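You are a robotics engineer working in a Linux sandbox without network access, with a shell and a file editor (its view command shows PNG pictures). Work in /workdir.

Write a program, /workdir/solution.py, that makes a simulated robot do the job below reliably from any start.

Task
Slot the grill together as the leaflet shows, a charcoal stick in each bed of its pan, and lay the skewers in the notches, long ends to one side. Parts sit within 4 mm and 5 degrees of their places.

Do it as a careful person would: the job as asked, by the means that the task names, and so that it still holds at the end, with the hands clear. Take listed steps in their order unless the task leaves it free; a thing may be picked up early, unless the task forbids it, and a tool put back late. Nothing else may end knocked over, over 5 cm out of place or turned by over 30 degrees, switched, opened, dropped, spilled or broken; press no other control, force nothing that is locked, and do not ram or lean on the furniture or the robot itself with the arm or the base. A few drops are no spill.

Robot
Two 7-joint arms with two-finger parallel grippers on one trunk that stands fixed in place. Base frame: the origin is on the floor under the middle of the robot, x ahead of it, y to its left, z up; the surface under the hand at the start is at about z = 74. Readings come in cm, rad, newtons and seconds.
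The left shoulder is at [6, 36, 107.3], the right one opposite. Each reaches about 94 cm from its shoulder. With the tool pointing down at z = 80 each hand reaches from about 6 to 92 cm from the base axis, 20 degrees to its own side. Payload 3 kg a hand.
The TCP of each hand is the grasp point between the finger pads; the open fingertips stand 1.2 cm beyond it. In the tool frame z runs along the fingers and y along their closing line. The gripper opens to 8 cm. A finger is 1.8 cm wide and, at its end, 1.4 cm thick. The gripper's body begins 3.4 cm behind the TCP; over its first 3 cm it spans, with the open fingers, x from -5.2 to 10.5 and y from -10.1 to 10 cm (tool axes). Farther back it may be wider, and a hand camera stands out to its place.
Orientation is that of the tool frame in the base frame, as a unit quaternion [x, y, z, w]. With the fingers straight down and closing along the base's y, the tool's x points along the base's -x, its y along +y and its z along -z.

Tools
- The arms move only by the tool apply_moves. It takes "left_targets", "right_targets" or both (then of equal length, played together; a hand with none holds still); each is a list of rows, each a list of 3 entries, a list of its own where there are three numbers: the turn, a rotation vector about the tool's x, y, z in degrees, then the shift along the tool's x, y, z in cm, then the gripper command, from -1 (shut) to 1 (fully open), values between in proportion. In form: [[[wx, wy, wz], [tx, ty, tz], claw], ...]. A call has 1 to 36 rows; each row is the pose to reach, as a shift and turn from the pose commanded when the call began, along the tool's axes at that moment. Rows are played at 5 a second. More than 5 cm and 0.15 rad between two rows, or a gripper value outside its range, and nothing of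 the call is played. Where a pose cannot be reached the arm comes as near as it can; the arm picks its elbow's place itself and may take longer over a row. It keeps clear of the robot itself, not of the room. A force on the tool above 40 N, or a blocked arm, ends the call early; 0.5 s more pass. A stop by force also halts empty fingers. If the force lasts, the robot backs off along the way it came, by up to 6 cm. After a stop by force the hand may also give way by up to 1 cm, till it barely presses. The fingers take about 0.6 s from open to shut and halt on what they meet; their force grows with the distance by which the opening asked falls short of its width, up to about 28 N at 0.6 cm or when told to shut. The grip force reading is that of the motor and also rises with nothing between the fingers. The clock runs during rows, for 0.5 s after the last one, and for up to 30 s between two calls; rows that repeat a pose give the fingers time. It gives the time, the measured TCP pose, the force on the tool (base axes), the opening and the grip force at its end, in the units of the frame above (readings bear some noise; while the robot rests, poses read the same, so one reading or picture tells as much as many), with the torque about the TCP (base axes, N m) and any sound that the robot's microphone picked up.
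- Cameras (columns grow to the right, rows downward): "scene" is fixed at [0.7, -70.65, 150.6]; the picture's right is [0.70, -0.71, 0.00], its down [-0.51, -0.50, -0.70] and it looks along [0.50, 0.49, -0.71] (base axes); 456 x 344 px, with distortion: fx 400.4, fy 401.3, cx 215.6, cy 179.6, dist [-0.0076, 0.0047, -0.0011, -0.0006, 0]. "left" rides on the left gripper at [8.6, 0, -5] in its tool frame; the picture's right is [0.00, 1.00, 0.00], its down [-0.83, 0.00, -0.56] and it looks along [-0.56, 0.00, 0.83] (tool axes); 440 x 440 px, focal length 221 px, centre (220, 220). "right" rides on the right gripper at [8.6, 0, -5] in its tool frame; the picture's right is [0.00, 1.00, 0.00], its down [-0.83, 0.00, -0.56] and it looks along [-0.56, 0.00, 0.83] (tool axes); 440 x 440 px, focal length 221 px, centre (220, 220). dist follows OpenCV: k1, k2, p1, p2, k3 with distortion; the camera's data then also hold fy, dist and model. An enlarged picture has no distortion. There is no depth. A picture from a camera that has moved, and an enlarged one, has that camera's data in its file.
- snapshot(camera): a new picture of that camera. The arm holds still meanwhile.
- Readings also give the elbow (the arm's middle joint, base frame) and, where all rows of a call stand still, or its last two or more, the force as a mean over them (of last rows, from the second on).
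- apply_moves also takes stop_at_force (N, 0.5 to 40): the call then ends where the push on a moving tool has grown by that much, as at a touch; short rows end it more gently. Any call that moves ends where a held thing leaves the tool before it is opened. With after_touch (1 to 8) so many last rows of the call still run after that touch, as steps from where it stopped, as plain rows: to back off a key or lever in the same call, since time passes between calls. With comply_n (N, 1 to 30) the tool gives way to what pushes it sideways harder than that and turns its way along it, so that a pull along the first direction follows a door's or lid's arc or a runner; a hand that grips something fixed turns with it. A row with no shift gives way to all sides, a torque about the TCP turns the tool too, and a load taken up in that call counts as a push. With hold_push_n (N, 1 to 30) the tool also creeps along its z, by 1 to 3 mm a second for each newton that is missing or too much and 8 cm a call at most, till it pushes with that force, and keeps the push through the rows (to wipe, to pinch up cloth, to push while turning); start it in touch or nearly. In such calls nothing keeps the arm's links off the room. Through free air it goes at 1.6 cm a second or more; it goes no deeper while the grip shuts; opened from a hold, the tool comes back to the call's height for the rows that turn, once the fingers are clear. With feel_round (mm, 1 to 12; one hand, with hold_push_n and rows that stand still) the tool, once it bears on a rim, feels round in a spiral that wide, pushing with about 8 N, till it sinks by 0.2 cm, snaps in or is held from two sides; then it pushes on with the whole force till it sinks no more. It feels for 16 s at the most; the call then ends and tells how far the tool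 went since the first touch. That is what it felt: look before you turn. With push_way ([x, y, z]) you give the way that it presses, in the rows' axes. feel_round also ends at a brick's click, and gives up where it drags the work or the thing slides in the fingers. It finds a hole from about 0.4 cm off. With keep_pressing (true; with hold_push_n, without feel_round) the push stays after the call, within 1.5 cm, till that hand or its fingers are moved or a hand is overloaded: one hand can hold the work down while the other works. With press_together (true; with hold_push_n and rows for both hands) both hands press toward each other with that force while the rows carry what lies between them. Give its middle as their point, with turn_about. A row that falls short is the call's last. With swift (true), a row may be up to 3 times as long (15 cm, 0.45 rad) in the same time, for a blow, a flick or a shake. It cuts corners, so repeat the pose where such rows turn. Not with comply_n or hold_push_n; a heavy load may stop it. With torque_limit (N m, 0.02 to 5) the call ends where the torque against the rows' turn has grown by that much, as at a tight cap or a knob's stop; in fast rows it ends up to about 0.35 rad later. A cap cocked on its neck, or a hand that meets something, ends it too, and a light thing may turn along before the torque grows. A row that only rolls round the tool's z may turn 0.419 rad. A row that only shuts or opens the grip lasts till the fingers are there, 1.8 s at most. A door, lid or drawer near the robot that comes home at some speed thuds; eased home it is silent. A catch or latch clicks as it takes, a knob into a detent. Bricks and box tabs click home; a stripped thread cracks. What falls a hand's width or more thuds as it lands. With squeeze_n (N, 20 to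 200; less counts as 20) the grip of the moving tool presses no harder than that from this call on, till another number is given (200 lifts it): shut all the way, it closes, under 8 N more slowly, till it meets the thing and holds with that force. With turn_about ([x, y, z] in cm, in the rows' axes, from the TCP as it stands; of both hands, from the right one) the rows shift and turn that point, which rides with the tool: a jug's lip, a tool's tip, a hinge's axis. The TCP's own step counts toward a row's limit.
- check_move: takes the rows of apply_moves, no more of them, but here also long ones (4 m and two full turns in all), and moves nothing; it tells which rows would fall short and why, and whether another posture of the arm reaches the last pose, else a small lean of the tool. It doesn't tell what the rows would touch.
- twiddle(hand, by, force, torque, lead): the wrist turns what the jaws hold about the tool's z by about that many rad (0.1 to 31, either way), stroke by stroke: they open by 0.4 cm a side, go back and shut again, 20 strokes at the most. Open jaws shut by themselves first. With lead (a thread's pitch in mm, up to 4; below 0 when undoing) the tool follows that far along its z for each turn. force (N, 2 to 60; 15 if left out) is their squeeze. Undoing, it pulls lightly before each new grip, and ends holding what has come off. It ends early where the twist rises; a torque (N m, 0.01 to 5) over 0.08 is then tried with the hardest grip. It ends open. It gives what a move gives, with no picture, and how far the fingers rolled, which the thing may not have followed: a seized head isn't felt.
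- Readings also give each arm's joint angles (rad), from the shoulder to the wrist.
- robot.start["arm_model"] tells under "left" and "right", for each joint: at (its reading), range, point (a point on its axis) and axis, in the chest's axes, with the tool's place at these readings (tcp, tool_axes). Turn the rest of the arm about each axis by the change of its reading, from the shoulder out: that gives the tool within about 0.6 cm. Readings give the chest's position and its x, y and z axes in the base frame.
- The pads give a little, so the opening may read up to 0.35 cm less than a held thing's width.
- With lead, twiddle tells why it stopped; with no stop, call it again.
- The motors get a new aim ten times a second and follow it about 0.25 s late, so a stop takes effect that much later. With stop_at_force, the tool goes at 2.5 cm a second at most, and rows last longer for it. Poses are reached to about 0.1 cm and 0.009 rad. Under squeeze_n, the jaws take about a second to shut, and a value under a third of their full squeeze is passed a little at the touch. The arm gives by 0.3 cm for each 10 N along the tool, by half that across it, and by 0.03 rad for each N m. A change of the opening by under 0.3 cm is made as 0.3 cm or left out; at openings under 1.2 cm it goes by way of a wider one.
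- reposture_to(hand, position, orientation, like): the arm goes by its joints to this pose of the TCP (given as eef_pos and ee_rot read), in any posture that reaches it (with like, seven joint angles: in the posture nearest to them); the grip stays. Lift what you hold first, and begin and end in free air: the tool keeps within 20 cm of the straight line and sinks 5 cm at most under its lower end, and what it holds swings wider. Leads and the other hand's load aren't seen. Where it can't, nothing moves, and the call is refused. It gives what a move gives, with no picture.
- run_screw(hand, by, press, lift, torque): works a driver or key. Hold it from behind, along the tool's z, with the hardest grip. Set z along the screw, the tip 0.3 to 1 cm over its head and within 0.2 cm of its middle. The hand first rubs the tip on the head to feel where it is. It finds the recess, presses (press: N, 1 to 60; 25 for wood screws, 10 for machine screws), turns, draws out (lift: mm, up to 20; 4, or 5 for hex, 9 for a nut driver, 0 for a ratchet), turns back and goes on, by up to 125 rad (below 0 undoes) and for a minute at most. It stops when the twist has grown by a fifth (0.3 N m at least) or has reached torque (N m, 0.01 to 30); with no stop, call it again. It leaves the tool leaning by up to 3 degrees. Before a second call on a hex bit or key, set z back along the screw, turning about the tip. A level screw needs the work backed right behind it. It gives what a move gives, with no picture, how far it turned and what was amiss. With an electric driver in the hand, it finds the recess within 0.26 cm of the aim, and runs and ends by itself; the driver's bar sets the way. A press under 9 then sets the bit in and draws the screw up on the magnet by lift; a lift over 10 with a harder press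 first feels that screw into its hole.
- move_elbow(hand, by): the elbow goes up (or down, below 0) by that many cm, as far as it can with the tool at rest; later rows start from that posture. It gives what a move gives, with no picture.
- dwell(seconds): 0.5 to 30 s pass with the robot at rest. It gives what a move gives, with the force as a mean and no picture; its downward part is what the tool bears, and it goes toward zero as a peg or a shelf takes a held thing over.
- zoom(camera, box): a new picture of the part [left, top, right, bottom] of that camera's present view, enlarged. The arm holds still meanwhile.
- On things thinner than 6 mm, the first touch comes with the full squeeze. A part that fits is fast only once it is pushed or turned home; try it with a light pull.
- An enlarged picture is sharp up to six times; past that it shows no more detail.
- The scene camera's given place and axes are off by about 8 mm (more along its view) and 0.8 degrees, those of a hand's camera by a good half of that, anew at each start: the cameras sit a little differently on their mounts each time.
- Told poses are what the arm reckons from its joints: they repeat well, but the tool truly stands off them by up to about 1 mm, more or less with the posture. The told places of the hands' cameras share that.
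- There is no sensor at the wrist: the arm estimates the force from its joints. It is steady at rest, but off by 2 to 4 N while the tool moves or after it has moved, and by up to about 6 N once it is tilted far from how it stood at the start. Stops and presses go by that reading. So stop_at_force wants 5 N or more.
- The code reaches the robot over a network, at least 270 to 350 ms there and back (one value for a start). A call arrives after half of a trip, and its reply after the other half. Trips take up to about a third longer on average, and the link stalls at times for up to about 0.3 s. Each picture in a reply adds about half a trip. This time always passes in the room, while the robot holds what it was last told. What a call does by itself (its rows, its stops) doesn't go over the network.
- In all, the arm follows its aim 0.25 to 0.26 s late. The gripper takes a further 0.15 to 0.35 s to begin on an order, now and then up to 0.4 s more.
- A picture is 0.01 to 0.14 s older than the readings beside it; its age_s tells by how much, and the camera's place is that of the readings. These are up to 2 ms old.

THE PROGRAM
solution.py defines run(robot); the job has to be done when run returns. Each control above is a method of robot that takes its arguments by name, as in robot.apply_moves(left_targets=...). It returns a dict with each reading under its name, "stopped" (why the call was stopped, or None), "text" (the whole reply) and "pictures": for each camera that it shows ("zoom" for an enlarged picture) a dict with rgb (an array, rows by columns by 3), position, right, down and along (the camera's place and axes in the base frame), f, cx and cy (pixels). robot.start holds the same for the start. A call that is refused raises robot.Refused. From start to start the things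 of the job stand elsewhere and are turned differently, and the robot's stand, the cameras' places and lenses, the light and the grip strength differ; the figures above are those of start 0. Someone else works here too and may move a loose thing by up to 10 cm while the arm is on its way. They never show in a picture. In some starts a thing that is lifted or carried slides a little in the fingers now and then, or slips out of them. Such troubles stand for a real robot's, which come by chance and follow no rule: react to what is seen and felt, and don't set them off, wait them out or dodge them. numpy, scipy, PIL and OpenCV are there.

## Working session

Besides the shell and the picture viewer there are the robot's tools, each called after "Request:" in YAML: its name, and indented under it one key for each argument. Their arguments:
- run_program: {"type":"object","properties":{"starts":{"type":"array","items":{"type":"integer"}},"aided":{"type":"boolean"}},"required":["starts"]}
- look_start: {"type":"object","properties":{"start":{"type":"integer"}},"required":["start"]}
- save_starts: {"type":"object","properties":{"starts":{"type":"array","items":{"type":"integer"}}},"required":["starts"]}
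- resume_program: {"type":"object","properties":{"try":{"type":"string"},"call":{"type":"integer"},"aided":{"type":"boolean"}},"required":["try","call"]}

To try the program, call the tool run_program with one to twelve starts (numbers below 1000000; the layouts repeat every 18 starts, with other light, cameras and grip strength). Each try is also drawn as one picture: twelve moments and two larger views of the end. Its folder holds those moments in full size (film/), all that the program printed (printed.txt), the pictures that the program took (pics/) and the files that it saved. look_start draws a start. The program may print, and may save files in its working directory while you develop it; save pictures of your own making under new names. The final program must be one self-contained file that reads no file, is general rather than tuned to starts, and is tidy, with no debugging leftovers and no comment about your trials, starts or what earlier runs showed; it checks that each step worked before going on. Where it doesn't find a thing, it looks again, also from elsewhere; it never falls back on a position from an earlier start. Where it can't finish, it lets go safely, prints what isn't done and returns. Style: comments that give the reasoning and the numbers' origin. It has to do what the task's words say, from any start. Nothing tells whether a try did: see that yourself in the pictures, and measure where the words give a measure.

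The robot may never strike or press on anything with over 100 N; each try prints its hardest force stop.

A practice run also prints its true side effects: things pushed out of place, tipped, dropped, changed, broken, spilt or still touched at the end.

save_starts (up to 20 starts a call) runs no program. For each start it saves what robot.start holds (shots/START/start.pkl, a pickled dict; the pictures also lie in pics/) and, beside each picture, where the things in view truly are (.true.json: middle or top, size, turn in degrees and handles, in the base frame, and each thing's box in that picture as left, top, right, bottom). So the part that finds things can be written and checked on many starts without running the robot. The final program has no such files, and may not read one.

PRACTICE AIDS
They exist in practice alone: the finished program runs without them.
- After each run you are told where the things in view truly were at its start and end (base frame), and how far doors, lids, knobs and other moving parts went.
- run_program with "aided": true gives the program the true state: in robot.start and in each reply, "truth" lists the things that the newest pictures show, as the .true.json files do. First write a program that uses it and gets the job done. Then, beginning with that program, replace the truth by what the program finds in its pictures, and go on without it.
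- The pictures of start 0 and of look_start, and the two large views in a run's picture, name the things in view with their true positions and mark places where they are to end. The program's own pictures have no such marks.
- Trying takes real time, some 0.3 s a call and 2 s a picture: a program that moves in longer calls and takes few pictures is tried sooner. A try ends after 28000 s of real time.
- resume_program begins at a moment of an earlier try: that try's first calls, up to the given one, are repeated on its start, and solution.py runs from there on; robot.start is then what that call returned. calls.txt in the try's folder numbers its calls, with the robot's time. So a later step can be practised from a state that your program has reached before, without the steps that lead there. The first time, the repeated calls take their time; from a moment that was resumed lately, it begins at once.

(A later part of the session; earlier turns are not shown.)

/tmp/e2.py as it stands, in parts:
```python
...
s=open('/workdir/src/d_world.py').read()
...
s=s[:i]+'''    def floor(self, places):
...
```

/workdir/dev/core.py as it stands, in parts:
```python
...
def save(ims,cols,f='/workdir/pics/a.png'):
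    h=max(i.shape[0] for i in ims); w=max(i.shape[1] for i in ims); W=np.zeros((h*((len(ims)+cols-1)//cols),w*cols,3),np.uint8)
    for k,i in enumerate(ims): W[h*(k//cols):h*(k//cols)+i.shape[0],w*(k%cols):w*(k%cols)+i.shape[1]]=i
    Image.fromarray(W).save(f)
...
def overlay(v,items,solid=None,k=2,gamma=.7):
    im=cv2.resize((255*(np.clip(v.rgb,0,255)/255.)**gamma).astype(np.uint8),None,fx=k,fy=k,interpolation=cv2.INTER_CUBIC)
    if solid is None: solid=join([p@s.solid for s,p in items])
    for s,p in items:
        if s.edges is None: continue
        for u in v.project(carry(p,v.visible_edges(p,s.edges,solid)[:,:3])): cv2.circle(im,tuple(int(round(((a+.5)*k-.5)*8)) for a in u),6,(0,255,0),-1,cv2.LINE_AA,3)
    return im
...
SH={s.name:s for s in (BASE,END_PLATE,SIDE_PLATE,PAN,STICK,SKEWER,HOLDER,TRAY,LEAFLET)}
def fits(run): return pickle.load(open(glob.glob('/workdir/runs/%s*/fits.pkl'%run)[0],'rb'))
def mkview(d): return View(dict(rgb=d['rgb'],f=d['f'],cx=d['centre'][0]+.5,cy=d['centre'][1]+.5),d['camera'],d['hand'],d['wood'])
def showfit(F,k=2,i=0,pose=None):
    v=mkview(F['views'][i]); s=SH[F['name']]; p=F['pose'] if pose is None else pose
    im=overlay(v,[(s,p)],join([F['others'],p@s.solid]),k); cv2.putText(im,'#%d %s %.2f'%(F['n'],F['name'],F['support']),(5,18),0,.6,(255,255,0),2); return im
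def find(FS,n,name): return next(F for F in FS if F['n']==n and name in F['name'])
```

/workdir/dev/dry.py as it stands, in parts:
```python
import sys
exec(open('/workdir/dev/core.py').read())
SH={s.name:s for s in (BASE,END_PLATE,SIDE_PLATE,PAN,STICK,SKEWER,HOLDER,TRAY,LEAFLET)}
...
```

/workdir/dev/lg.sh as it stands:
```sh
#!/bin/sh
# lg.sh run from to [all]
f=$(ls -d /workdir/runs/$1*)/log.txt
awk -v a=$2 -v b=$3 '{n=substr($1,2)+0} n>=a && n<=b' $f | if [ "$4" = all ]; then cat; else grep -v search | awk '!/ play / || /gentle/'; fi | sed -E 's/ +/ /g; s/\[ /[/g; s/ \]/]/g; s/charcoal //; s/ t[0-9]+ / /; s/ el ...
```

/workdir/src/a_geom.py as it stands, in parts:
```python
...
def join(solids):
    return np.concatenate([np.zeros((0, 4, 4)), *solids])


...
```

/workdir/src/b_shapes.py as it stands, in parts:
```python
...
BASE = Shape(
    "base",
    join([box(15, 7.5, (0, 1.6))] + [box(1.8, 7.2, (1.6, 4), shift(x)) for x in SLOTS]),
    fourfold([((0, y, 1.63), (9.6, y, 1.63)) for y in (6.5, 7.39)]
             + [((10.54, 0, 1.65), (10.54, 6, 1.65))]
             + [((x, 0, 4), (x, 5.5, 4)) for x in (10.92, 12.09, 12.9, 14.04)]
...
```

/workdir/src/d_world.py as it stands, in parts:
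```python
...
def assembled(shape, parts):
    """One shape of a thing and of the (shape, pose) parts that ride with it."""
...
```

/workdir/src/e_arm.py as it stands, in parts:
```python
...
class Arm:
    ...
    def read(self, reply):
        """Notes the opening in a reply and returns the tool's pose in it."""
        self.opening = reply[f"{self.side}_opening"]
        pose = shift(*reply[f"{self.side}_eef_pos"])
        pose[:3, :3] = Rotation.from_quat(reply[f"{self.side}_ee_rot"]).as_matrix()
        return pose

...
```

Request:
run_program:
  starts: [15,6,9,17,1,3]
  aided: true

```text
start 15: the program ran to its end; ended at 199 s after 78 calls; force stops 0; side effects: sg coal2 is still touched; picture: runs/016_start15/film.png
truly, at the start (base frame, cm): grill base middle [73.3, 1.8, 76.0], turned -94.0 degrees; grill end plate middle [67.6, 25.9, 79.8], turned -94.0 degrees; notched side plate middle [68.2, 33.9, 78.6], turned -4.0 degrees; grill end plate middle [67.3, 21.9, 79.8], turned -94.0 degrees; notched side plate middle [67.9, 29.9, 78.6], turned -4.0 degrees; charcoal pan middle [55.7, 0.4, 75.2], turned -106.0 degrees; charcoal stick middle [58.2, 43.8, 75.5], turned 65.0 degrees; charcoal stick middle [92.6, 18.0, 75.5], turned 123.0 degrees; charcoal stick middle [93.6, 36.2, 75.5], turned 133.0 degrees; charcoal stick middle [88.3, 47.8, 75.5], turned -2.0 degrees; pork skewer middle [54.9, -31.6, 76.1], turned -2.0 degrees; pork skewer middle [59.2, -31.7, 76.1], turned -2.0 degrees; pork skewer middle [63.5, -31.9, 76.1], turned -2.0 degrees; pork skewer middle [67.8, -32.0, 76.1], turned -2.0 degrees; pork skewer middle [72.1, -32.1, 76.1], turned -2.0 degrees; pork skewer middle [76.4, -32.3, 76.1], turned -2.0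 degrees
truly, at the end (base frame, cm): grill base middle [73.3, 1.8, 76.0], turned -94.0 degrees; grill end plate middle [67.6, 25.9, 79.8], turned -94.0 degrees; notched side plate middle [68.2, 33.9, 78.6], turned -4.0 degrees; grill end plate middle [67.3, 21.9, 79.8], turned -94.0 degrees; notched side plate middle [67.9, 29.9, 78.6], turned -4.0 degrees; charcoal pan middle [55.7, 0.4, 75.2], turned -106.0 degrees; charcoal stick middle [58.2, 43.8, 75.5], turned 65.0 degrees; charcoal stick middle [92.4, 19.3, 78.5], turned 127.0 degrees; charcoal stick middle [93.6, 36.2, 75.5], turned 133.0 degrees; charcoal stick middle [88.3, 47.8, 75.5], turned -2.0 degrees; pork skewer middle [54.9, -31.6, 76.1], turned -2.0 degrees; pork skewer middle [59.2, -31.7, 76.1], turned -2.0 degrees; pork skewer middle [63.5, -31.9, 76.1], turned -2.0 degrees; pork skewer middle [67.8, -32.0, 76.1], turned -2.0 degrees; pork skewer middle [72.1, -32.1, 76.1], turned -2.0 degrees; pork skewer middle [76.4, -32.3, 76.1], turned -2.0 degrees
#39 Trouble: the charcoal stick is not where it should be.
#59 Trouble: the charcoal stick is not where it should be.
#65 Trouble: the left arm did not get where it was sent.
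#70 Trouble: the left arm did not get where it was sent.
#74 Trouble: the left arm did not get where it was sent.
#78 The hands are not clear: the left arm did not get where it was sent.
Not done: 2 x end plate, 1 x pan, 4 x charcoal stick, 2 x side plate, 7 x skewer.
calls 78 time 199 cpu 33

start 6: the program ran to its end; ended at 915 s after 354 calls; force stops 0; side effects: none; picture: runs/016_start6/film.png
truly, at the start (base frame, cm): grill base middle [75.1, -11.6, 76.0], turned -179.0 degrees; grill end plate middle [61.7, 10.3, 79.8], turned -92.0 degrees; notched side plate middle [62.0, 18.3, 78.6], turned -2.0 degrees; grill end plate middle [61.6, 6.3, 79.8], turned -92.0 degrees; notched side plate middle [61.9, 14.3, 78.6], turned -2.0 degrees; charcoal pan middle [48.9, -13.6, 75.2], turned -94.0 degrees; charcoal stick middle [44.4, 9.5, 75.5], turned 90.0 degrees; charcoal stick middle [61.2, 31.5, 75.5], turned -24.0 degrees; charcoal stick middle [83.2, 4.5, 75.5], turned -137.0 degrees; charcoal stick middle [89.2, 25.4, 75.5], turned -2.0 degrees; pork skewer middle [48.1, -52.2, 76.1], turned 13.0 degrees; pork skewer middle [52.3, -51.2, 76.1], turned 13.0 degrees; pork skewer middle [56.5, -50.3, 76.1], turned 13.0 degrees; pork skewer middle [60.7, -49.3, 76.1], turned 13.0 degrees; pork skewer middle [69.8, -29.6, 75.1], turned 67.0 degrees; pork skewer middle [69.1, -47.4, 76.1], turned 13.0 degrees
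truly, at the end (base frame, cm): grill base middle [70.5, -10.1, 76.0], turned -119.0 degrees; grill end plate middle [76.5, 0.9, 80.6], turned -119.0 degrees; notched side plate middle [62.0, 18.3, 78.6], turned -3.0 degrees; grill end plate middle [64.5, -21.0, 80.6], turned -119.0 degrees; notched side plate middle [61.9, 14.3, 78.6], turned -3.0 degrees; charcoal pan middle [70.4, -10.3, 81.7], turned 61.0 degrees; charcoal stick middle [69.0, -12.8, 82.4], turned 61.0 degrees; charcoal stick middle [66.4, -17.6, 82.4], turned -119.0 degrees; charcoal stick middle [80.3, 9.2, 75.5], turned -121.0 degrees; charcoal stick middle [71.7, -7.8, 82.4], turned 61.0 degrees; pork skewer middle [48.1, -52.2, 76.1], turned 13.0 degrees; pork skewer middle [52.3, -51.2, 76.1], turned 13.0 degrees; pork skewer middle [56.5, -50.3, 76.1], turned 13.0 degrees; pork skewer middle [60.7, -49.3, 76.1], turned 13.0 degrees; pork skewer middle [69.8, -29.6, 75.1], turned 67.0 degrees; pork skewer middle [69.1, -47.4, 76.1], turned 13.0 degrees
#115 Trouble: the pan does not go home.
#151 Trouble: the pan slipped out of the fingers.
#277 Trouble: the charcoal stick is not where it should be.
#297 Trouble: the charcoal stick is not where it should be.
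#322 Trouble: there is no way to get a charcoal stick to its place.
#338 Trouble: there is no way to get a charcoal stick to its place.
#354 Trouble: there is no way to get a charcoal stick to its place.
Not done: 1 x charcoal stick, 2 x side plate, 7 x skewer.
calls 354 time 914 cpu 132

start 9: the program ran to its end; ended at 667 s after 248 calls; force stops 0; side effects: none; picture: runs/016_start9/film.png
truly, at the start (base frame, cm): grill base middle [75.5, 5.0, 76.0], turned -90.0 degrees; grill end plate middle [63.8, 28.7, 79.8], turned -97.0 degrees; notched side plate middle [64.8, 36.6, 78.6], turned -7.0 degrees; grill end plate middle [63.4, 24.7, 79.8], turned -97.0 degrees; notched side plate middle [64.3, 32.7, 78.6], turned -7.0 degrees; charcoal pan middle [56.8, 4.4, 75.2], turned -70.0 degrees; charcoal stick middle [64.8, 44.7, 75.5], turned -134.0 degrees; charcoal stick middle [85.4, 26.7, 75.5], turned 38.0 degrees; charcoal stick middle [68.5, 55.9, 75.5], turned -87.0 degrees; charcoal stick middle [86.4, 43.7, 75.5], turned -148.0 degrees; pork skewer middle [54.3, -26.8, 76.1], turned 170.0 degrees; pork skewer middle [60.6, -25.8, 76.1], turned -11.0 degrees; pork skewer middle [64.8, -26.6, 76.1], turned -11.0 degrees; pork skewer middle [69.0, -27.4, 76.1], turned -11.0 degrees; pork skewer middle [73.2, -28.3, 76.1], turned -11.0 degrees; pork skewer middle [77.7, -26.3, 76.1], turned -12.0 degrees
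truly, at the end (base frame, cm): grill base middle [73.9, 5.0, 76.0], turned -90.0 degrees; grill end plate middle [73.9, 17.6, 80.6], turned -90.0 degrees; notched side plate middle [64.8, 36.6, 78.6], turned -7.0 degrees; grill end plate middle [73.9, -7.5, 80.6], turned -90.0 degrees; notched side plate middle [64.3, 32.7, 78.6], turned -7.0 degrees; charcoal pan middle [56.9, 4.6, 75.2], turned -70.0 degrees; charcoal stick middle [64.8, 44.7, 75.5], turned -134.0 degrees; charcoal stick middle [85.4, 26.7, 75.5], turned 38.0 degrees; charcoal stick middle [68.5, 55.9, 75.5], turned -87.0 degrees; charcoal stick middle [86.4, 43.7, 75.5], turned -148.0 degrees; pork skewer middle [54.3, -26.8, 76.1], turned 170.0 degrees; pork skewer middle [60.6, -25.8, 76.1], turned -11.0 degrees; pork skewer middle [64.8, -26.6, 76.1], turned -11.0 degrees; pork skewer middle [69.0, -27.4, 76.1], turned -11.0 degrees; pork skewer middle [73.2, -28.3, 76.1], turned -11.0 degrees; pork skewer middle [77.7, -26.3, 76.1], turned -12.0 degrees
#111 Trouble: the base is not where it should be.
#134 Trouble: the base is not where it should be.
#169 Trouble: the base is not where it should be.
#204 Trouble: the base is not where it should be.
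#239 Trouble: the base is not where it should be.
Not done: 1 x pan, 4 x charcoal stick, 2 x side plate, 7 x skewer.
calls 248 time 667 cpu 80

start 17: the program ran to its end; ended at 1102 s after 455 calls; force stops 0; side effects: none; picture: runs/016_start17/film.png
truly, at the start (base frame, cm): grill base middle [74.2, -0.3, 76.0], turned -174.0 degrees; grill end plate middle [59.3, 19.3, 79.8], turned -89.0 degrees; notched side plate middle [59.1, 27.3, 78.6], turned 1.0 degrees; grill end plate middle [59.4, 15.3, 79.8], turned -89.0 degrees; notched side plate middle [59.2, 23.3, 78.6], turned 1.0 degrees; charcoal pan middle [62.3, -18.9, 75.2], turned 172.0 degrees; charcoal stick middle [64.8, 38.6, 75.5], turned 154.0 degrees; charcoal stick middle [47.9, -4.6, 75.5], turned -21.0 degrees; charcoal stick middle [84.6, 16.8, 75.5], turned 55.0 degrees; charcoal stick middle [72.4, 15.7, 75.5], turned 117.0 degrees; pork skewer middle [40.8, -41.2, 75.1], turned 13.0 degrees; pork skewer middle [51.1, -43.6, 76.1], turned -1.0 degrees; pork skewer middle [55.4, -43.6, 76.1], turned -1.0 degrees; pork skewer middle [59.7, -43.7, 76.1], turned -1.0 degrees; pork skewer middle [64.0, -43.8, 76.1], turned -1.0 degrees; pork skewer middle [68.3, -43.9, 76.1], turned -1.0 degrees
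truly, at the end (base frame, cm): grill base middle [66.6, 2.8, 76.0], turned -173.0 degrees; grill end plate middle [54.2, 1.2, 80.6], turned -173.0 degrees; notched side plate middle [66.1, 7.2, 84.4], turned 7.0 degrees; grill end plate middle [79.0, 4.2, 80.6], turned -173.0 degrees; notched side plate middle [67.1, -1.7, 84.4], turned 7.0 degrees; charcoal pan middle [66.8, 2.7, 81.7], turned -173.0 degrees; charcoal stick middle [58.5, 1.8, 82.4], turned -173.0 degrees; charcoal stick middle [64.0, 2.3, 82.4], turned 7.0 degrees; charcoal stick middle [75.0, 3.7, 82.4], turned -173.0 degrees; charcoal stick middle [69.5, 3.1, 82.4], turned 8.0 degrees; pork skewer middle [56.8, -1.5, 87.6], turned 7.0 degrees; pork skewer middle [77.1, 1.1, 87.6], turned 7.0 degrees; pork skewer middle [73.7, 0.4, 87.6], turned 7.0 degrees; pork skewer middle [60.2, -1.4, 87.6], turned 7.0 degrees; pork skewer middle [63.6, -0.9, 87.7], turned 7.0 degrees; pork skewer middle [66.9, -0.1, 87.6], turned 7.0 degrees
The grill is built and laid.
calls 455 time 1101 cpu 110

start 1: the program ran to its end; ended at 1035 s after 434 calls; force stops 0; side effects: none; picture: runs/016_start1/film.png
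truly, at the start (base frame, cm): grill base middle [67.6, -4.0, 76.0], turned -85.0 degrees; grill end plate middle [57.5, 20.7, 79.8], turned -86.0 degrees; notched side plate middle [56.9, 28.7, 78.6], turned 4.0 degrees; grill end plate middle [57.8, 16.7, 79.8], turned -86.0 degrees; notched side plate middle [57.2, 24.7, 78.6], turned 4.0 degrees; charcoal pan middle [47.3, -1.7, 75.2], turned -107.0 degrees; charcoal stick middle [82.9, 39.3, 75.5], turned 84.0 degrees; charcoal stick middle [86.3, 5.7, 75.5], turned -47.0 degrees; charcoal stick middle [46.6, 39.2, 75.5], turned -47.0 degrees; charcoal stick middle [78.3, 17.7, 75.5], turned 18.0 degrees; pork skewer middle [45.1, -36.9, 76.1], turned 4.0 degrees; pork skewer middle [49.3, -36.6, 76.1], turned 4.0 degrees; pork skewer middle [53.6, -36.2, 76.1], turned 4.0 degrees; pork skewer middle [57.9, -35.9, 76.1], turned 4.0 degrees; pork skewer middle [62.2, -35.6, 76.1], turned 4.0 degrees; pork skewer middle [66.5, -35.3, 76.1], turned 4.0 degrees
truly, at the end (base frame, cm): grill base middle [67.6, -4.0, 76.0], turned -85.0 degrees; grill end plate middle [66.6, 8.4, 80.6], turned -86.0 degrees; notched side plate middle [63.1, -4.4, 84.4], turned -85.0 degrees; grill end plate middle [68.7, -16.5, 80.6], turned -86.0 degrees; notched side plate middle [72.1, -3.7, 84.4], turned -85.0 degrees; charcoal pan middle [67.6, -4.0, 81.7], turned -86.0 degrees; charcoal stick middle [68.3, -12.3, 82.4], turned 95.0 degrees; charcoal stick middle [67.0, 4.2, 82.4], turned 95.0 degrees; charcoal stick middle [67.8, -6.9, 82.4], turned -85.0 degrees; charcoal stick middle [67.4, -1.3, 82.4], turned -85.0 degrees; pork skewer middle [64.8, -4.3, 87.6], turned -86.0 degrees; pork skewer middle [65.0, -7.7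, 87.6], turned -86.0 degrees; pork skewer middle [65.1, -11.0, 87.6], turned -86.0 degrees; pork skewer middle [65.5, -14.4, 87.6], turned -86.0 degrees; pork skewer middle [64.0, 5.9, 87.6], turned -86.0 degrees; pork skewer middle [64.4, -0.9, 87.6], turned -86.0 degrees
The grill is built and laid.
calls 434 time 1035 cpu 74

start 3: the program ran to its end; ended at 673 s after 234 calls; force stops 0; side effects: none; picture: runs/016_start3/film.png
truly, at the start (base frame, cm): grill base middle [62.7, 3.8, 76.0], turned -91.0 degrees; grill end plate middle [57.0, 33.1, 79.8], turned -105.0 degrees; notched side plate middle [59.2, 40.8, 78.6], turned -15.0 degrees; grill end plate middle [56.0, 29.2, 79.8], turned -105.0 degrees; notched side plate middle [58.1, 36.9, 78.6], turned -15.0 degrees; charcoal pan middle [47.6, 6.2, 75.2], turned -93.0 degrees; charcoal stick middle [43.1, 25.0, 75.5], turned -66.0 degrees; charcoal stick middle [64.7, 55.9, 75.5], turned -164.0 degrees; charcoal stick middle [81.3, 19.0, 75.5], turned 144.0 degrees; charcoal stick middle [70.9, 27.0, 75.5], turned 169.0 degrees; pork skewer middle [42.7, -28.7, 75.2], turned 81.0 degrees; pork skewer middle [51.6, -27.3, 76.1], turned 3.0 degrees; pork skewer middle [55.9, -27.1, 76.1], turned 3.0 degrees; pork skewer middle [60.2, -26.9, 76.1], turned 3.0 degrees; pork skewer middle [64.5, -26.7, 76.1], turned 3.0 degrees; pork skewer middle [68.8, -26.5, 76.1], turned 3.0 degrees
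truly, at the end (base frame, cm): grill base middle [62.7, 3.8, 76.0], turned -91.0 degrees; grill end plate middle [62.8, 16.2, 80.6], turned -91.0 degrees; notched side plate middle [59.2, 40.8, 78.6], turned -15.0 degrees; grill end plate middle [62.6, -8.7, 80.6], turned -91.0 degrees; notched side plate middle [58.1, 36.9, 78.6], turned -15.0 degrees; charcoal pan middle [62.6, 3.7, 81.7], turned -91.0 degrees; charcoal stick middle [62.6, 1.0, 82.4], turned -91.0 degrees; charcoal stick middle [64.7, 55.9, 75.5], turned -164.0 degrees; charcoal stick middle [62.6, -4.6, 82.4], turned 89.0 degrees; charcoal stick middle [62.6, 6.6, 82.4], turned 89.0 degrees; pork skewer middle [42.7, -28.7, 75.2], turned 81.0 degrees; pork skewer middle [51.6, -27.3, 76.1], turned 3.0 degrees; pork skewer middle [55.9, -27.1, 76.1], turned 3.0 degrees; pork skewer middle [60.2, -26.9, 76.1], turned 3.0 degrees; pork skewer middle [64.5, -26.7, 76.1], turned 3.0 degrees; pork skewer middle [68.8, -26.5, 76.1], turned 3.0 degrees
#169 Trouble: there is no way to get a charcoal stick to its place.
#186 Trouble: there is no way to get a charcoal stick to its place.
#202 Trouble: there is no way to get a charcoal stick to its place.
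#218 Trouble: there is no way to get a charcoal stick to its place.
#234 Trouble: there is no way to get a charcoal stick to its place.
Not done: 1 x charcoal stick, 2 x side plate, 7 x skewer.
calls 234 time 672 cpu 300
```

```bash
cd /workdir; dev/lg.sh 016_start15 26 66 all | grep -v " fit [a-z ]* 8 " | cut -c1-170 | head -50
```

```text
#26 play r 31 [32.75 -60.25 108.27] y-135.0 off 0.17 0.4 op 7.94 F [2.4, 0.4, 1.3] 
#27 search base [73.34 1.94 73.92] y85.9 2.0s
#27 search leaflet [92.79 -30.09 74.07] y-96.4 1.8s
#27 search plate holder [67.66 27.91 73.99] y-4.1 3.1s
#27 search pan [55.58 0.54 73.85] y74.3 1.6s
#27 search skewer board [67.96 -31.76 73.76] y-2.0 1.6s
#27 search skewer [55.11 -28.3 76.03] y-91.5 1.3s
#27 search skewer [63.74 -28.53 76.05] y-91.8 1.1s
#27 search skewer [59.42 -28.47 76.05] y-91.7 1.0s
#27 search skewer [68.03 -28.71 76.06] y-91.6 1.1s
#27 search skewer [72.35 -28.9 76.06] y-91.5 1.0s
#27 search skewer [76.67 -28.99 76.01] y-91.4 1.1s
#27 search skewer [86.16 -29.31 75.04] y-82.5 1.0s
#27 search stick [58.13 43.86 75.49] y-24.6 0.6s
#27 search stick [88.16 47.82 75.5] y-91.5 0.6s
#27 search stick [92.64 18.17 75.5] y33.2 0.8s
#27 search stick [93.33 36.23 75.49] y43.3 0.6s
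#27 PLAN left stick cost 16.5 from [92.64 18.17 75.5] y33.2 to [75. 45. 75.5] y-120.0 grip [2.44 0.17 -0.55 35.24 11.11 -141.32] 0.5s
#28 play l 34 [86.75 17.1 92.] y-1.8 off 0.20 0.3 op 7.15 F [1.5, -0.2, 1.4] 
#29 play l 5 [86.75 17.1 83.11] y-1.8 off 0.08 0.2 op 7.15 F [2.3, -1.4, -1.1] 
#30 fit stick 1 [92.54 18.09 75.5] y33.3 step [-0.13 -0.02 0 0 0. 0.15] sup 1.00 err [-0.06 0.09 -0.]
#31 play l 3 [87.6 16.97 81.34] y-1.7 off 0.07 0.3 op 7.15 F [1.3, 1.2, -1.0] 
#32 play l 18 [90.41 16.89 76.04] y-1.7 off 0.12 0.3 op 7.15 F [1.0, -1.0, 0.0]
#33 play l 2 [90.41 16.89 76.04] y-1.7 off 0.12 0.3 op 3.0 F [0.9, -1.1, -0.2] 
#34 play l 3 [90.41 16.89 78.54] y-1.7 off 0.11 0.3 op 3.0 F [2.3, -0.6, -1.8] 
#35 play l 6 [90.41 16.89 88.05] y-1.7 off 0.03 0.3 op 3.0 F [1.7, -1.2, -0.5] 
#36 play l 26 [84.8 33.43 88.05] y119.2 off 0.20 0.4 op 3.0 F [1.5, -0.6, -3.2] 
#37 play l 26 [76.25 47.16 88.05] y-120.0 off 0.12 0.6 op 2.98 F [1.7, -1.2, -1.9] 
#38 play l 6 [76.25 47.16 78.05] y-120.0 off 0.10 0.2 op 2.98 F [0.4, -1.1, -1.6] 
#39 fit stick 1 [74.41 43.85 78.08] y-120.6 step [1.26 0.12 0.58 0.07 -0.14 -0.47] sup 0.19 err [-0.19 0.15 0.08]
#39 fit stick 1 [74.72 43.67 77.72] y-114.0 step [1.26 0.48 0.22 -0.12 2.54 6.05] sup 0.54 err [0.12 -0.03 -0.28]
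#39 TROUBLE the stick is not where it should be
#40 play l 2 [76.19 47.16 78.05] y-120.1 off 0.05 0.1 op 2.98 F [0.5, -1.1, -1.6] 
#41 play l 3 [76.19 47.16 80.05] y-120.1 off 0.08 0.1 op 2.98 F [-0.1, -2.0, -2.3] 
#42 play l 17 [51.01 30. 109.94] y180.0 off 0.06 0.3 op 2.98 F [0.9, -0.8, -2.1] 
#44 play l 9 [71.01 28. 109.94] y180.0 off 0.02 0.3 op 2.98 F [2.3, -1.7, -0.5] 
#46 play l 12 [58.37 2. 109.36] y-180.0 off 0.14 0.3 op 2.98 F [0.5, -0.9, -1.9] 
#48 play l 31 [32.75 60.25 108.27] y135.0 off 0.10 0.2 op 2.98 F [2.4, -1.0, -1.2] 
#50 play r 16 [51.01 -30. 109.94] y-180.0 off 0.18 0.2 op 7.94 F [0.4, -0.5, 1.7] 
#52 play r 9 [71.01 -28. 109.94] y-180.0 off 0.04 0.5 op 7.94 F [0.8, -0.7, 0.2] 
#54 play r 12 [58.37 -2. 109.36] y180.0 off 0.17 0.4 op 7.94 F [0.8, 0.6, 0.6] 
#56 play r 31 [32.75 -60.25 108.27] y-135.0 off 0.48 0.5 op 7.94 F [0.7, -0.5, -0.2] 
#57 PLAN left stick cost 2.3 from [31.28 61.69 106.75] y135.2 to [75. 45. 75.5] y-120.0 grip [2.44 0.17 -0.55 35.24 11.11 -141.32] 0.3s
#58 play l 24 [76.25 47.16 78.05] y-120.0 off 0.25 0.2 op 2.98 F [1.3, -0.1, -1.4] 
#59 fit stick 1 [74.42 43.75 78.21] y-120.3 step [1.25 0.11 0.61 0.06 -0.09 -0.26] sup 0.19 err [-0.18 0.15 0.21]
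#59 fit stick 1 [74.73 43.59 77.86] y-114.4 step [1.24 0.46 0.26 -0.65 5.3 5.58] sup 0.49 err [0.13 -0.01 -0.14]
#59 TROUBLE the stick is not where it should be
#60 play l 2 [76.19 47.04 78.16] y-120.0 off 0.09 0.1 op 2.98 F [1.1, -0.6, -1.3] 
#61 play l 3 [76.19 47.04 80.16] y-120.0 off 0.09 0.1 op 2.98 F [1.5, -1.7, -2.2] 
#62 play l 5 [76.19 47.04 88.54] y-120.0 off 0.02 0.1 op 2.98 F [0.4, -0.7, -2.6] 
```

```bash
cd /workdir; dev/lg.sh 016_start6 96 156 | grep -v " fit [a-z ]* 8 " | head -60
```

```text
#96 fit pan 1 [48.93 -13.66 74.] y-94.0 step [0 0.07 0 0. -0.02 0.14] sup 0.85 err [0.03 -0.06 -0.]
#98 play r 18 [45.09 -13.39 76.5] y-94.0 off 0.13 0.2 op 1.98 F [-0.1, -0.1, 0.8]
#104 fit base 1 [71.53 -10.78 73.98] y-118.7 step [0.08 1.34 -0.02 0.01 0 0.15] sup 0.95 err [1.03 -0.78 -0.02]
#104 fit pan 1 [70.32 -10.16 88.15] y-118.7 step [-0.02 -0.04 -0.02 -0.24 0.09 0.1] sup 0.78 err [0.02 -0.05 -0.05]
#104 fit pan 1 [70.32 -10.15 88.15] y-118.7 step [-0.03 -0.04 -0.02 -0.29 0.1 0.1] sup 0.78 err [0.02 -0.05 -0.05]
#106 REPLY stopped in row 15 (right hand): the force on the tool changed by as much as was asked; the commanded pose now lies on the row's line, as fa
#106 play r 22 [68.17 -8.95 83.01] y-118.8 off 2.79 0.7 op 0.28 F [-0.6, 0.3, 0.2]
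#108 fit base 1 [72.66 -11.34 73.99] y-118.9 step [-0.05 1.26 -0.01 0 0. -0.15] sup 0.97 err [2.16 -1.34 -0.01]
#108 fit pan 1 [71.52 -10.97 88.17] y-118.8 step [-0.01 0. 0 0.06 0.04 -0.] sup 0.82 err [0.04 0.03 -0.03]
#110 REPLY stopped in row 15 (right hand): the force on the tool changed by as much as was asked; the commanded pose now lies on the row's line, as fa
#110 play r 22 [69.31 -9.51 83.03] y-119.0 off 2.86 0.1 op 0.28 F [-0.9, 0.3, -0.8]
#112 fit base 1 [73.83 -12.07 73.98] y-118.7 step [0.07 1.38 -0.02 0.01 0 0.2] sup 0.99 err [3.33 -2.07 -0.02]
#112 fit pan 1 [72.66 -11.45 88.37] y-118.8 step [-0.01 0 -0.01 -0.08 0.04 -0.03] sup 0.80 err [-0.05 0.04 -0.03]
#114 REPLY stopped in row 16 (right hand): the force on the tool changed by as much as was asked; the commanded pose now lies on the row's line, as fa
#114 play r 22 [70.47 -10.25 83.02] y-118.8 off 2.86 0.5 op 0.28 F [0.2, 0.0, -1.3]
#115 TROUBLE the pan does not go home
#151 REPLY stopped in row 10 (right hand): the held thing left the tool; the commanded pose is now the measured one ['heard: thud']
#151 TROUBLE the pan slipped out of the fingers
```

```bash
cd /workdir; cat > /tmp/v.py <<'EOF'
exec(open('/workdir/dev/core.py').read())
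def sf(F,k=2,i=0,pose=None):
    v=mkview(F['views'][i]); s=SH[F['name']]; p=F['pose'] if pose is None else pose
    if s is BASE: s=assembled(BASE,[(SH[n],inv(F['guess'])@q) for n,q in F['things'] if n=='end plate' and q[2,3]>75.3])
    im=overlay(v,[(s,p)],join([F['others'],p@s.core]),k); cv2.putText(im,'#%d %s %.2f'%(F['n'],F['name'],F['support']),(5,18),0,.6,(255,255,0),2); return cv2.resize(im,(660,660),interpolation=cv2.INTER_AREA)
A=fits('016_start6'); B=fits('016_start9'); C=fits('016_start15')
save([sf(find(A,104,'base')),sf(find(B,111,'base')),sf(find(C,39,'stick'))],3)
EOF
python /tmp/v.py; dev/lg.sh 016_start9 100 112;  dev/lg.sh 016_start6 151 190 | grep -v " fit [a-z ]* 8 "; grep "#1[67]. .*search" runs/016_start6/log.txt
```

```text
#103 fit pan 1 [56.87 4.11 73.93] y-70.0 step [0.21 0.21 -0.07 0. -0.05 0.29] sup 0.83 err [0.07 -0.28 -0.07]
#105 play r 17 [53.25 2.8 76.43] y-70.0 off 0.07 0.3 op 1.98 F [1.1, 1.0, -0.3]
#111 fit base 1 [74.92 4.98 74.] y89.8 step [0.02 -1.01 0. 0.01 0 -0.08] sup 0.47 err [1.02 -0.02 0.]
#111 fit base 1 [73.9 4.97 74.] y89.9 step [0. 0. 0. 0. 0. -0.] sup 0.00 err [0. -0.03 0.]
#111 TROUBLE the base is not where it should be
#151 REPLY stopped in row 10 (right hand): the held thing left the tool; the commanded pose is now the measured one ['heard: thud']
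#151 TROUBLE the pan slipped out of the fingers
#169 PLAN right pan cost 0.1 from [44.2 -9.31 73.79] y-43.0 to [70.45 -10. 80.44] y-118.7 grip [0. 3.85 -2.5 0 0 -180.] 1.5s
#172 fit pan 1 [44.2 -9.42 73.97] y-43.0 step [0.08 -0.08 -0.03 -0.01 -0.03 -0.] sup 0.93 err [0. -0.02 -0.03]
#174 play r 17 [46.83 -6.6 76.47] y-43.0 off 0.08 0.2 op 2.02 F [0.5, 0.2, 1.5]
#180 fit base 1 [70.46 -10.16 74.13] y-118.8 step [0.14 0.08 0.13 0.01 0.01 -0.15] sup 0.96 err [-0.04 -0.16 0.13]
#180 fit pan 1 [70.52 -9.98 87.88] y-118.2 step [-0.08 0. -0.21 0.5 0.02 0.2] sup 0.80 err [0.01 -0.07 -0.02]
#182 play r 21 [73.8 -12.1 83.34] y-119.0 off 0.15 0.2 op 0.28 F [0.2, 0.8, -2.8]
#183 fit pan 1 [70.44 -10.14 80.66] y-118.7 step [-0.01 0.01 -0.01 0.1 0.1 -0.03] sup 0.84 err [0.04 -0.04 -0.04]
#186 fit pan 1 [70.45 -10.14 80.47] y-118.9 step [-0.01 0.01 -0.19 -0.15 0.21 -0.2] sup 0.95 err [0.05 -0.05 -0.03]
#186 PLAN left stick cost 1.2 from [61.12 31.53 75.5] y66.2 to [66.4 -17.52 82.53] y-28.8 grip [0.09 0. -0.61 0. -8. 0.] 0.5s
#169 t426 search leaflet [ 84.17 -43.18  74.02] y-93.3 1.4s
#169 t426 search pan [44.2  -9.31 73.79] y-43.0 1.5s
#169 t426 search skewer board [ 60.75 -49.25  73.92] y-167.0 1.5s
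#169 t426 search skewer [ 60.07 -46.28  76.09] y-77.1 0.9s
#169 t426 search skewer [ 68.44 -44.37  76.1 ] y-77.0 1.0s
#169 t426 search skewer [ 55.89 -47.29  76.08] y-77.1 0.8s
#169 t426 search skewer [ 51.7  -48.23  76.07] y-77.1 0.8s
#169 t426 search skewer [ 47.47 -49.14  76.05] y-77.0 0.8s
#169 t426 search skewer [ 72.64 -43.45  76.11] y-76.9 0.9s
```

View /workdir/pics/a.png

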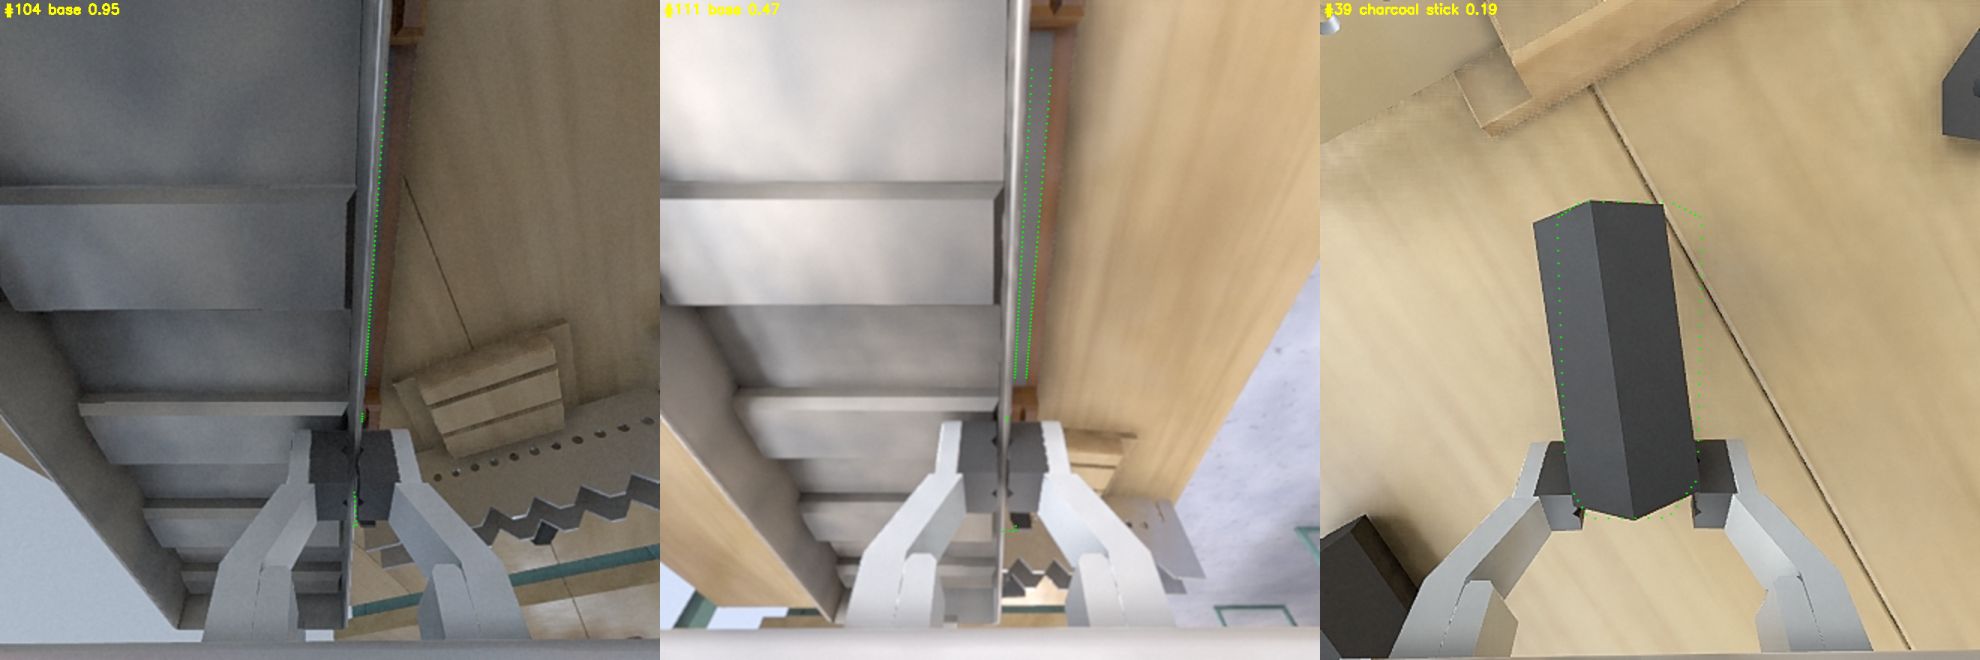

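```bash
cd /workdir; dev/lg.sh 016_start15 62 72 all | cut -c1-220 | head -16; grep -E "^#15[01] " runs/016_start6/log.txt | cut -c1-200;  dev/lg.sh 016_start6 268 305 | grep -v " fit [a-z ]* 8 "; grep -h PLAN runs/016_start3/log.txt | sed -E 's/ +/ /g' | cut -c1-150; grep -E "search (charcoal|none)" runs/016_start3/log.txt | head; grep -c search runs/016_start3/log.txt
```

```text
#62 play l 5 [76.19 47.04 88.54] y-120.0 off 0.02 0.1 op 2.98 F [0.4, -0.7, -2.6] 
#63 play l 23 [84.3 33.32 88.54] y136.7 off 0.07 0.4 op 2.98 F [-0.4, -0.3, -2.2] 
#64 play l 23 [89.49 16.94 88.54] y33.3 off 0.13 0.4 op 2.98 F [1.0, -0.7, -0.2] 
#65 REPLY None ['left hand out of reach, approached as far as the arm can: row 4 (row 4: the arm is stretched; short by 0.8 cm and 0.0 rad)']
#65 play l 6 [90.46 16.72 78.54] y33.3 off 3.51 0.6 op 2.98 F [1.0, 0.5, 0.9] 
#65 TROUBLE the left arm did not get where it was sent
#66 play l 2 [89.96 16.81 82.02] y33.2 off 0.05 0.0 op 2.98 F [0.9, 0.5, 1.1] 
#67 play l 3 [89.96 16.81 84.02] y33.2 off 0.03 0.0 op 2.98 F [1.0, -0.5, -0.8] 
#68 play l 3 [88.99 17.03 84.02] y33.2 off 0.07 0.0 op 2.98 F [1.0, -0.8, -0.8] 
#69 play l 4 [88.51 17.16 78.54] y33.3 off 0.06 0.3 op 2.98 F [2.1, -0.2, -0.7] 
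#70 REPLY None ['left hand out of reach, approached as far as the arm can: row 2 (row 2: the arm is stretched; short by 0.5 cm and 0.0 rad)']
#70 play l 3 [90.46 16.72 78.54] y33.3 off 1.02 0.4 op 2.98 F [1.9, 0.6, 0.0] 
#70 TROUBLE the left arm did not get where it was sent
#71 play l 2 [89.46 16.9 78.57] y33.7 off 0.04 0.2 op 2.98 F [1.9, 0.8, -0.2] 
#72 play l 3 [89.46 16.9 80.57] y33.7 off 0.04 0.3 op 2.98 F [0.9, 0.6, -0.7] 
#151 t381    REPLY stopped in row 10 (right hand): the held thing left the tool; the commanded pose is now the measured one ['heard: thud']
#151 t381   play r 16 [ 42.95 -15.   106.37] y-180.0 off 8.36 28.6 op 0.0 F [-0.2, 0.7, 1.0] elb [-0. -0.  0.] 
#151 t381 TROUBLE the pan slipped out of the fingers
#268 play l 18 [81.62 6.23 76.05] y98.3 off 0.08 0.2 op 7.12 F [-0.3, 3.0, 2.2]
#273 fit stick 1 [81.01 24.06 77.87] y-59.7 step [0.05 0.02 0.42 -0.04 1.19 -0.16] sup 0.52 err [-0.49 0.46 0.77]
#273 fit stick 1 [81.33 23.64 77.9] y-60.2 step [0.57 0.08 0.45 0.59 1.42 -0.68] sup 0.31 err [-0.17 0.04 0.8]
#275 REPLY stopped in row 5 (left hand): the force on the tool changed by as much as was asked; the commanded pose now lies on the row's line, as far 
#275 play l 8 [79.71 26.18 75.6] y120.1 off 1.91 0.4 op 2.94 F [-0.8, 1.0, -1.5]
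#277 fit stick 1 [81.09 23.75 78.15] y-59.9 step [0.33 0.03 0.17 -0.09 0.42 -0.18] sup 0.50 err [-0.31 0.35 0.75]
#277 fit stick 1 [80.86 23.95 79.29] y-63.0 step [0.03 -0.07 1.31 0.42 -22.36 -3.01] sup 0.52 err [-0.54 0.55 1.89]
#277 TROUBLE the stick is not where it should be
#295 PLAN left stick cost 3.2 from [34.34 58.91 107.12] y-45.3 to [63. 30. 75.5] y-120.0 grip [2.44 0.17 -0.55 8.55 -27.12 34.29] 0.5s
#297 fit stick 1 [62.95 29.87 78.23] y-119.8 step [0.16 0.03 0.25 0 0.74 -0.21] sup 0.45 err [0.25 0.47 0.83]
#297 fit stick 1 [63.6 31.14 78.6] y-119.4 step [-1.26 -0.03 0.62 0.63 0.5 0.2] sup 0.33 err [0.9 1.74 1.2]
#297 TROUBLE the stick is not where it should be
#303 REPLY stopped in row 12 (left hand): the force on the tool changed by as much as was asked; the commanded pose now lies on the row's line, as far
#303 play l 29 [81.41 6.17 75.57] y133.4 off 7.73 0.8 op 2.92 F [-2.1, 0.4, 0.5]
#27 t53 PLAN left charcoal stick cost 7.6 from [70.75 27.05 75.49] y-101.3 to [78. 6. 75.5] y-120.0 grip [ -1.34 0.05 -0.57 2.41 22.92 -11.84] 3.8s
#42 t108 PLAN left end plate cost 0.2 from [55.86 29.28 74.74] y-15.4 to [62.45 -8.68 75.49] y-0.8 grip [ 0. 0. -7. 0. 0. 0.] 0.8s
#68 t164 PLAN left end plate cost 0.1 from [57.01 33.16 74.74] y-15.3 to [62.8 16.3 75.54] y-0.7 grip [ 0. 0. -7. 0. 0. 0.] 0.9s
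#92 t217 PLAN left pan cost 0.0 from [47.36 6.24 73.85] y87.2 to [62.67 3.83 80.44] y89.3 grip [ 0. -3.85 -2.5 -0. -0. -180. ] 1.0s
#111 t262 PLAN left charcoal stick cost 0.1 from [81.13 19.12 75.5 ] y-125.9 to [62.57 -4.64 82.35] y179.3 grip [ 0. 0. -0.62 0. 0. 0. ] 1.0s
#128 t296 PLAN right charcoal stick cost 0.1 from [43.01 25.07 75.48] y23.7 to [62.62 1. 82.34] y-0.8 grip [ 0. 0. -0.62 0. 0. 0. ] 1.0s
#149 t350 PLAN left charcoal stick cost 0.1 from [78.01 6.02 75.49] y-120.1 to [62.64 6.58 82.41] y179.3 grip [ 0. 0. -0.62 -0. -0. -180. ] 1.1s
#27 t53 search charcoal stick [43.01 25.07 75.48] y23.7 0.7s
#27 t53 search charcoal stick [64.63 55.87 75.49] y105.4 0.7s
#27 t53 search charcoal stick [81.13 19.12 75.5 ] y-125.9 0.9s
#27 t53 search charcoal stick [70.75 27.05 75.49] y-101.3 1.0s
16
```

```bash
cd /workdir; for r in 016_start17 016_start1; do echo $r; grep -E "^#(434|455) .* fit" runs/$r/log.txt | sed -E 's/ +/ /g; s/\[ /[/g; s/ \]/]/g; s/charcoal //; s/ t[0-9]+ / /; s/-0\. /0 /g' | awk '{print}' | sed -E 's/\[[^]]*\] y[-0-9.]+ step//' | cut -c1-110; done; ls runs/016_start17 runs/016_start17/film
```

```text
016_start17
#455 fit base 8  [-0.05 -0.07 -0.12 0.01 -0.01 -0.07] sup 0.71 err [-0.03 0. -0.12]
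#455 fit base 8  [-0.05 -0.06 -0.15 0.07 -0.03 -0.07] sup 0.72 err [-0.03 -0.01 -0.15]
#455 fit leaflet 8  [0.01 -0.05 -0.13 -0.04 -0.07 0.09] sup 0.80 
#455 fit leaflet 8  [-0.01 -0.1 -0.01 0 0 0.07] sup 0.79 
#455 fit skewer board 8  [0.1 0.01 -0.17 -0.1 -0.08 -0.04] sup 0.75 
#455 fit skewer board 8  [0. -0.04 -0.01 0 0 0.02] sup 0.71 
#455 fit end plate 8  [0.1 -0.34 0.01 -0.22 -0.55 -0.24] sup 0.79 err [-0.22 0.01 -0.24]
#455 fit end plate 8  [0.11 0.08 -0.12 1.15 -0.02 -0.74] sup 0.76 err [-0.01 -0.01 -0.22]
#455 fit end plate 8  [0.21 0.19 -0.18 2.11 -0.22 -1.11] sup 0.76 err [0.02 -0.08 -0.28]
#455 fit side plate 8  [-0.04 -0.07 0.04 -0.54 0.31 0.23] sup 0.76 err [0.03 0 -0.09]
#455 fit side plate 8  [-0.04 -0.07 0.03 -0.53 0.33 0.23] sup 0.77 err [0.03 0 -0.09]
#455 fit side plate 8  [0. -0.01 -0.08 0.04 -0.17 0.19] sup 0.86 err [0.01 -0.06 -0.19]
#455 fit pan 8  [-0.24 0.1 0.12 -0.69 0.31 -0.74] sup 0.63 err [-0.03 -0.1 -0.03]
#455 fit pan 8  [-0.3 0.34 0.04 4.99 1.14 -0.76] sup 0.65 err [0.02 -0.23 -0.12]
#455 fit skewer 8  [-0.04 0.03 -0.12 -0.11 0.89 -0.11] sup 0.87 err [0. 0.01 -0.07]
#455 fit skewer 8  [0.08 0.16 -0.07 0.14 -0.73 -0.14] sup 0.87 err [0.04 -0.05 -0.04]
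#455 fit skewer 8  [0.04 0.06 -0.2 0.02 -0.54 0.01] sup 0.81 err [0. 0.08 -0.]
#455 fit skewer 8  [0.01 0 0. 0.11 0.06 -0.47] sup 0.89 err [0.01 0.07 -0.03]
#455 fit skewer 8  [-0.14 -0.02 -0.07 0.06 -0.75 0.4] sup 0.85 err [-0.04 0. -0.04]
#455 fit skewer 8  [-0.03 0.01 0.01 0.02 -0.65 -0.06] sup 0.78 err [-3.36 -0.27 0.01]
#455 fit skewer 8  [0. -0.04 -0.12 0.06 -1.39 0.07] sup 0.86 err [0.04 0.03 0.]
#455 fit stick 8  [-0.31 0.07 0.07 -0.04 -0.01 -0.02] sup 0.62 err [-0.27 -0.3 -0.16]
#455 fit stick 8  [0.51 1.73 0.33 -3.41 0.88 -1.38] sup 0.74 err [-2.02 0.32 0.09]
#455 fit stick 8  [0.46 0.08 0.07 0.24 -0.01 0.28] sup 0.54 err [0 -0.38 -0.08]
#455 fit stick 8  [1.08 0.1 -0.71 1.45 1.26 1.1] sup 0.65 err [0.08 -1. -0.86]
#455 fit stick 8  [0.2 0.28 -0.07 -0.2 0.01 -0.31] sup 0.62 err [0.04 -0.05 -0.21]
#455 fit stick 8  [0.29 0.87 -1.06 0.77 -0.05 -0.9] sup 0.76 err [0.64 -0.08 -1.2]
#455 fit stick 8  [0.96 -0.59 -0.45 -0.01 0.67 -0.48] sup 0.50 err [-0.45 -0.95 -0.74]
#455 fit stick 8  [1.57 -1.42 -0.08 0.42 2.19 1.76] sup 0.53 err [-1.2 -1.66 -0.39]
016_start1
#434 fit base 8  [0.06 -0.11 -0.01 -0.03 -0.06 0.36] sup 0.68 err [-0.05 0.04 -0.01]
#434 fit base 8  [0.1 -0.13 -0.01 -0.14 -0.23 0.34] sup 0.69 err [-0.06 0.01 -0.01]
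#434 fit leaflet 8  [-0.14 -0.02 0.02 -0.03 -0.06 -0.1] sup 0.71 
#434 fit leaflet 8  [-0.1 -0.01 0 0 0 0.01] sup 0.68 
#434 fit skewer board 8  [-0.04 0.01 -0.11 0.03 -0.01 0.01] sup 0.89 
#434 fit skewer board 8  [-0.07 0.04 -0.02 0 0. 0.01] sup 0.86 
#434 fit end plate 8  [0.09 -0.23 -0.14 0.76 -0.46 0.1] sup 0.88 err [0.04 -0.08 -0.2]
#434 fit end plate 8  [0.07 -0.21 -0.1 -0.46 -0.74 -0.57] sup 0.78 err [0.02 -0.05 -0.15]
#434 fit side plate 8  [0.16 0 -0.1 0.02 -0.24 0.17] sup 0.74 err [-0.06 -0.03 -0.13]
#434 fit side plate 8  [0.17 -0.01 -0.11 0.02 -0.3 0.17] sup 0.73 err [-0.06 -0.04 -0.13]
#434 fit side plate 8  [0.07 -0.05 -0.01 -0.62 0.32 0.21] sup 0.76 err [0.01 -0.01 0.03]
#434 fit side plate 8  [0.05 -0.05 -0.05 -0.63 0.18 0.21] sup 0.76 err [0.01 0.02 -0.01]
#434 fit pan 8  [0.1 0.01 -0.1 0.38 -0.12 0.24] sup 0.79 err [0. -0.04 -0.13]
#434 fit skewer 8  [-0.17 -0.04 0.07 0.03 -0.48 -0.07] sup 0.88 err [0.05 0.09 -0.04]
#434 fit skewer 8  [-0.15 0.01 0.15 -0.05 -0.23 -0.08] sup 0.88 err [0.11 0.07 -0.1]
#434 fit skewer 8  [-0.09 -0.05 0.03 0.13 -0.71 -0.27] sup 0.86 err [0.08 -0.01 0.]
#434 fit skewer 8  [-0.11 0. -0.07 0.03 -0.94 -0.36] sup 0.87 err [0.03 0 -0.]
#434 fit skewer 8  [-0.07 0.04 0.01 -0.02 0.06 -0.57] sup 0.84 err [-0.07 0.03 -0.13]
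#434 fit skewer 8  [-0.1 0 0.06 0.04 0.32 -0.31] sup 0.89 err [0.03 0.07 -0.08]
#434 fit skewer 8  [-0.07 -0.03 -0.15 0.05 1.66 -0.54] sup 0.88 err [-0.01 -3.34 -0.09]
#434 fit stick 8  [-0.15 -0.07 0.06 -0.04 0.24 0.33] sup 0.66 err [-0.14 0.09 -0.08]
#434 fit stick 8  [-0.24 -0.11 0.3 -0.27 -0.04 1.7] sup 0.89 err [-0.23 0.03 0.16]
#434 fit stick 8  [-0.02 0.1 -0.05 -0.02 -0.06 -0.15] sup 0.77 err [0.02 0.04 -0.08]
#434 fit stick 8  [0.29 0.1 -0.05 -0.26 -1.61 -1.22] sup 0.79 err [-0.28 0.02 -0.08]
#434 fit stick 8  [-0.09 0.09 0.27 -0.07 -0.65 -0.17] sup 0.70 err [-0.17 0.22 0.23]
#434 fit stick 8  [-0.18 1.04 0.99 -0.28 3.12 -1.66] sup 0.68 err [-0.34 1.16 0.95]
#434 fit stick 8  [-0.31 0.26 -0.3 0. 0.16 -0.52] sup 0.76 err [0.28 -0.15 -0.39]
#434 fit stick 8  [-0.67 0.2 -0.5 0.66 0.36 -0.22] sup 0.92 err [0.64 -0.06 -0.59]
runs/016_start17:
calls.txt
film
film.png
fits.pkl
log.txt
pics
printed.txt
rec.pkl
solution.py

runs/016_start17/film:
00_0s.png
01_43s.png
02_95s.png
03_140s.png
04_203s.png
05_258s.png
06_363s.png
07_448s.png
08_617s.png
09_864s.png
10_959s.png
11_1102s.png
```

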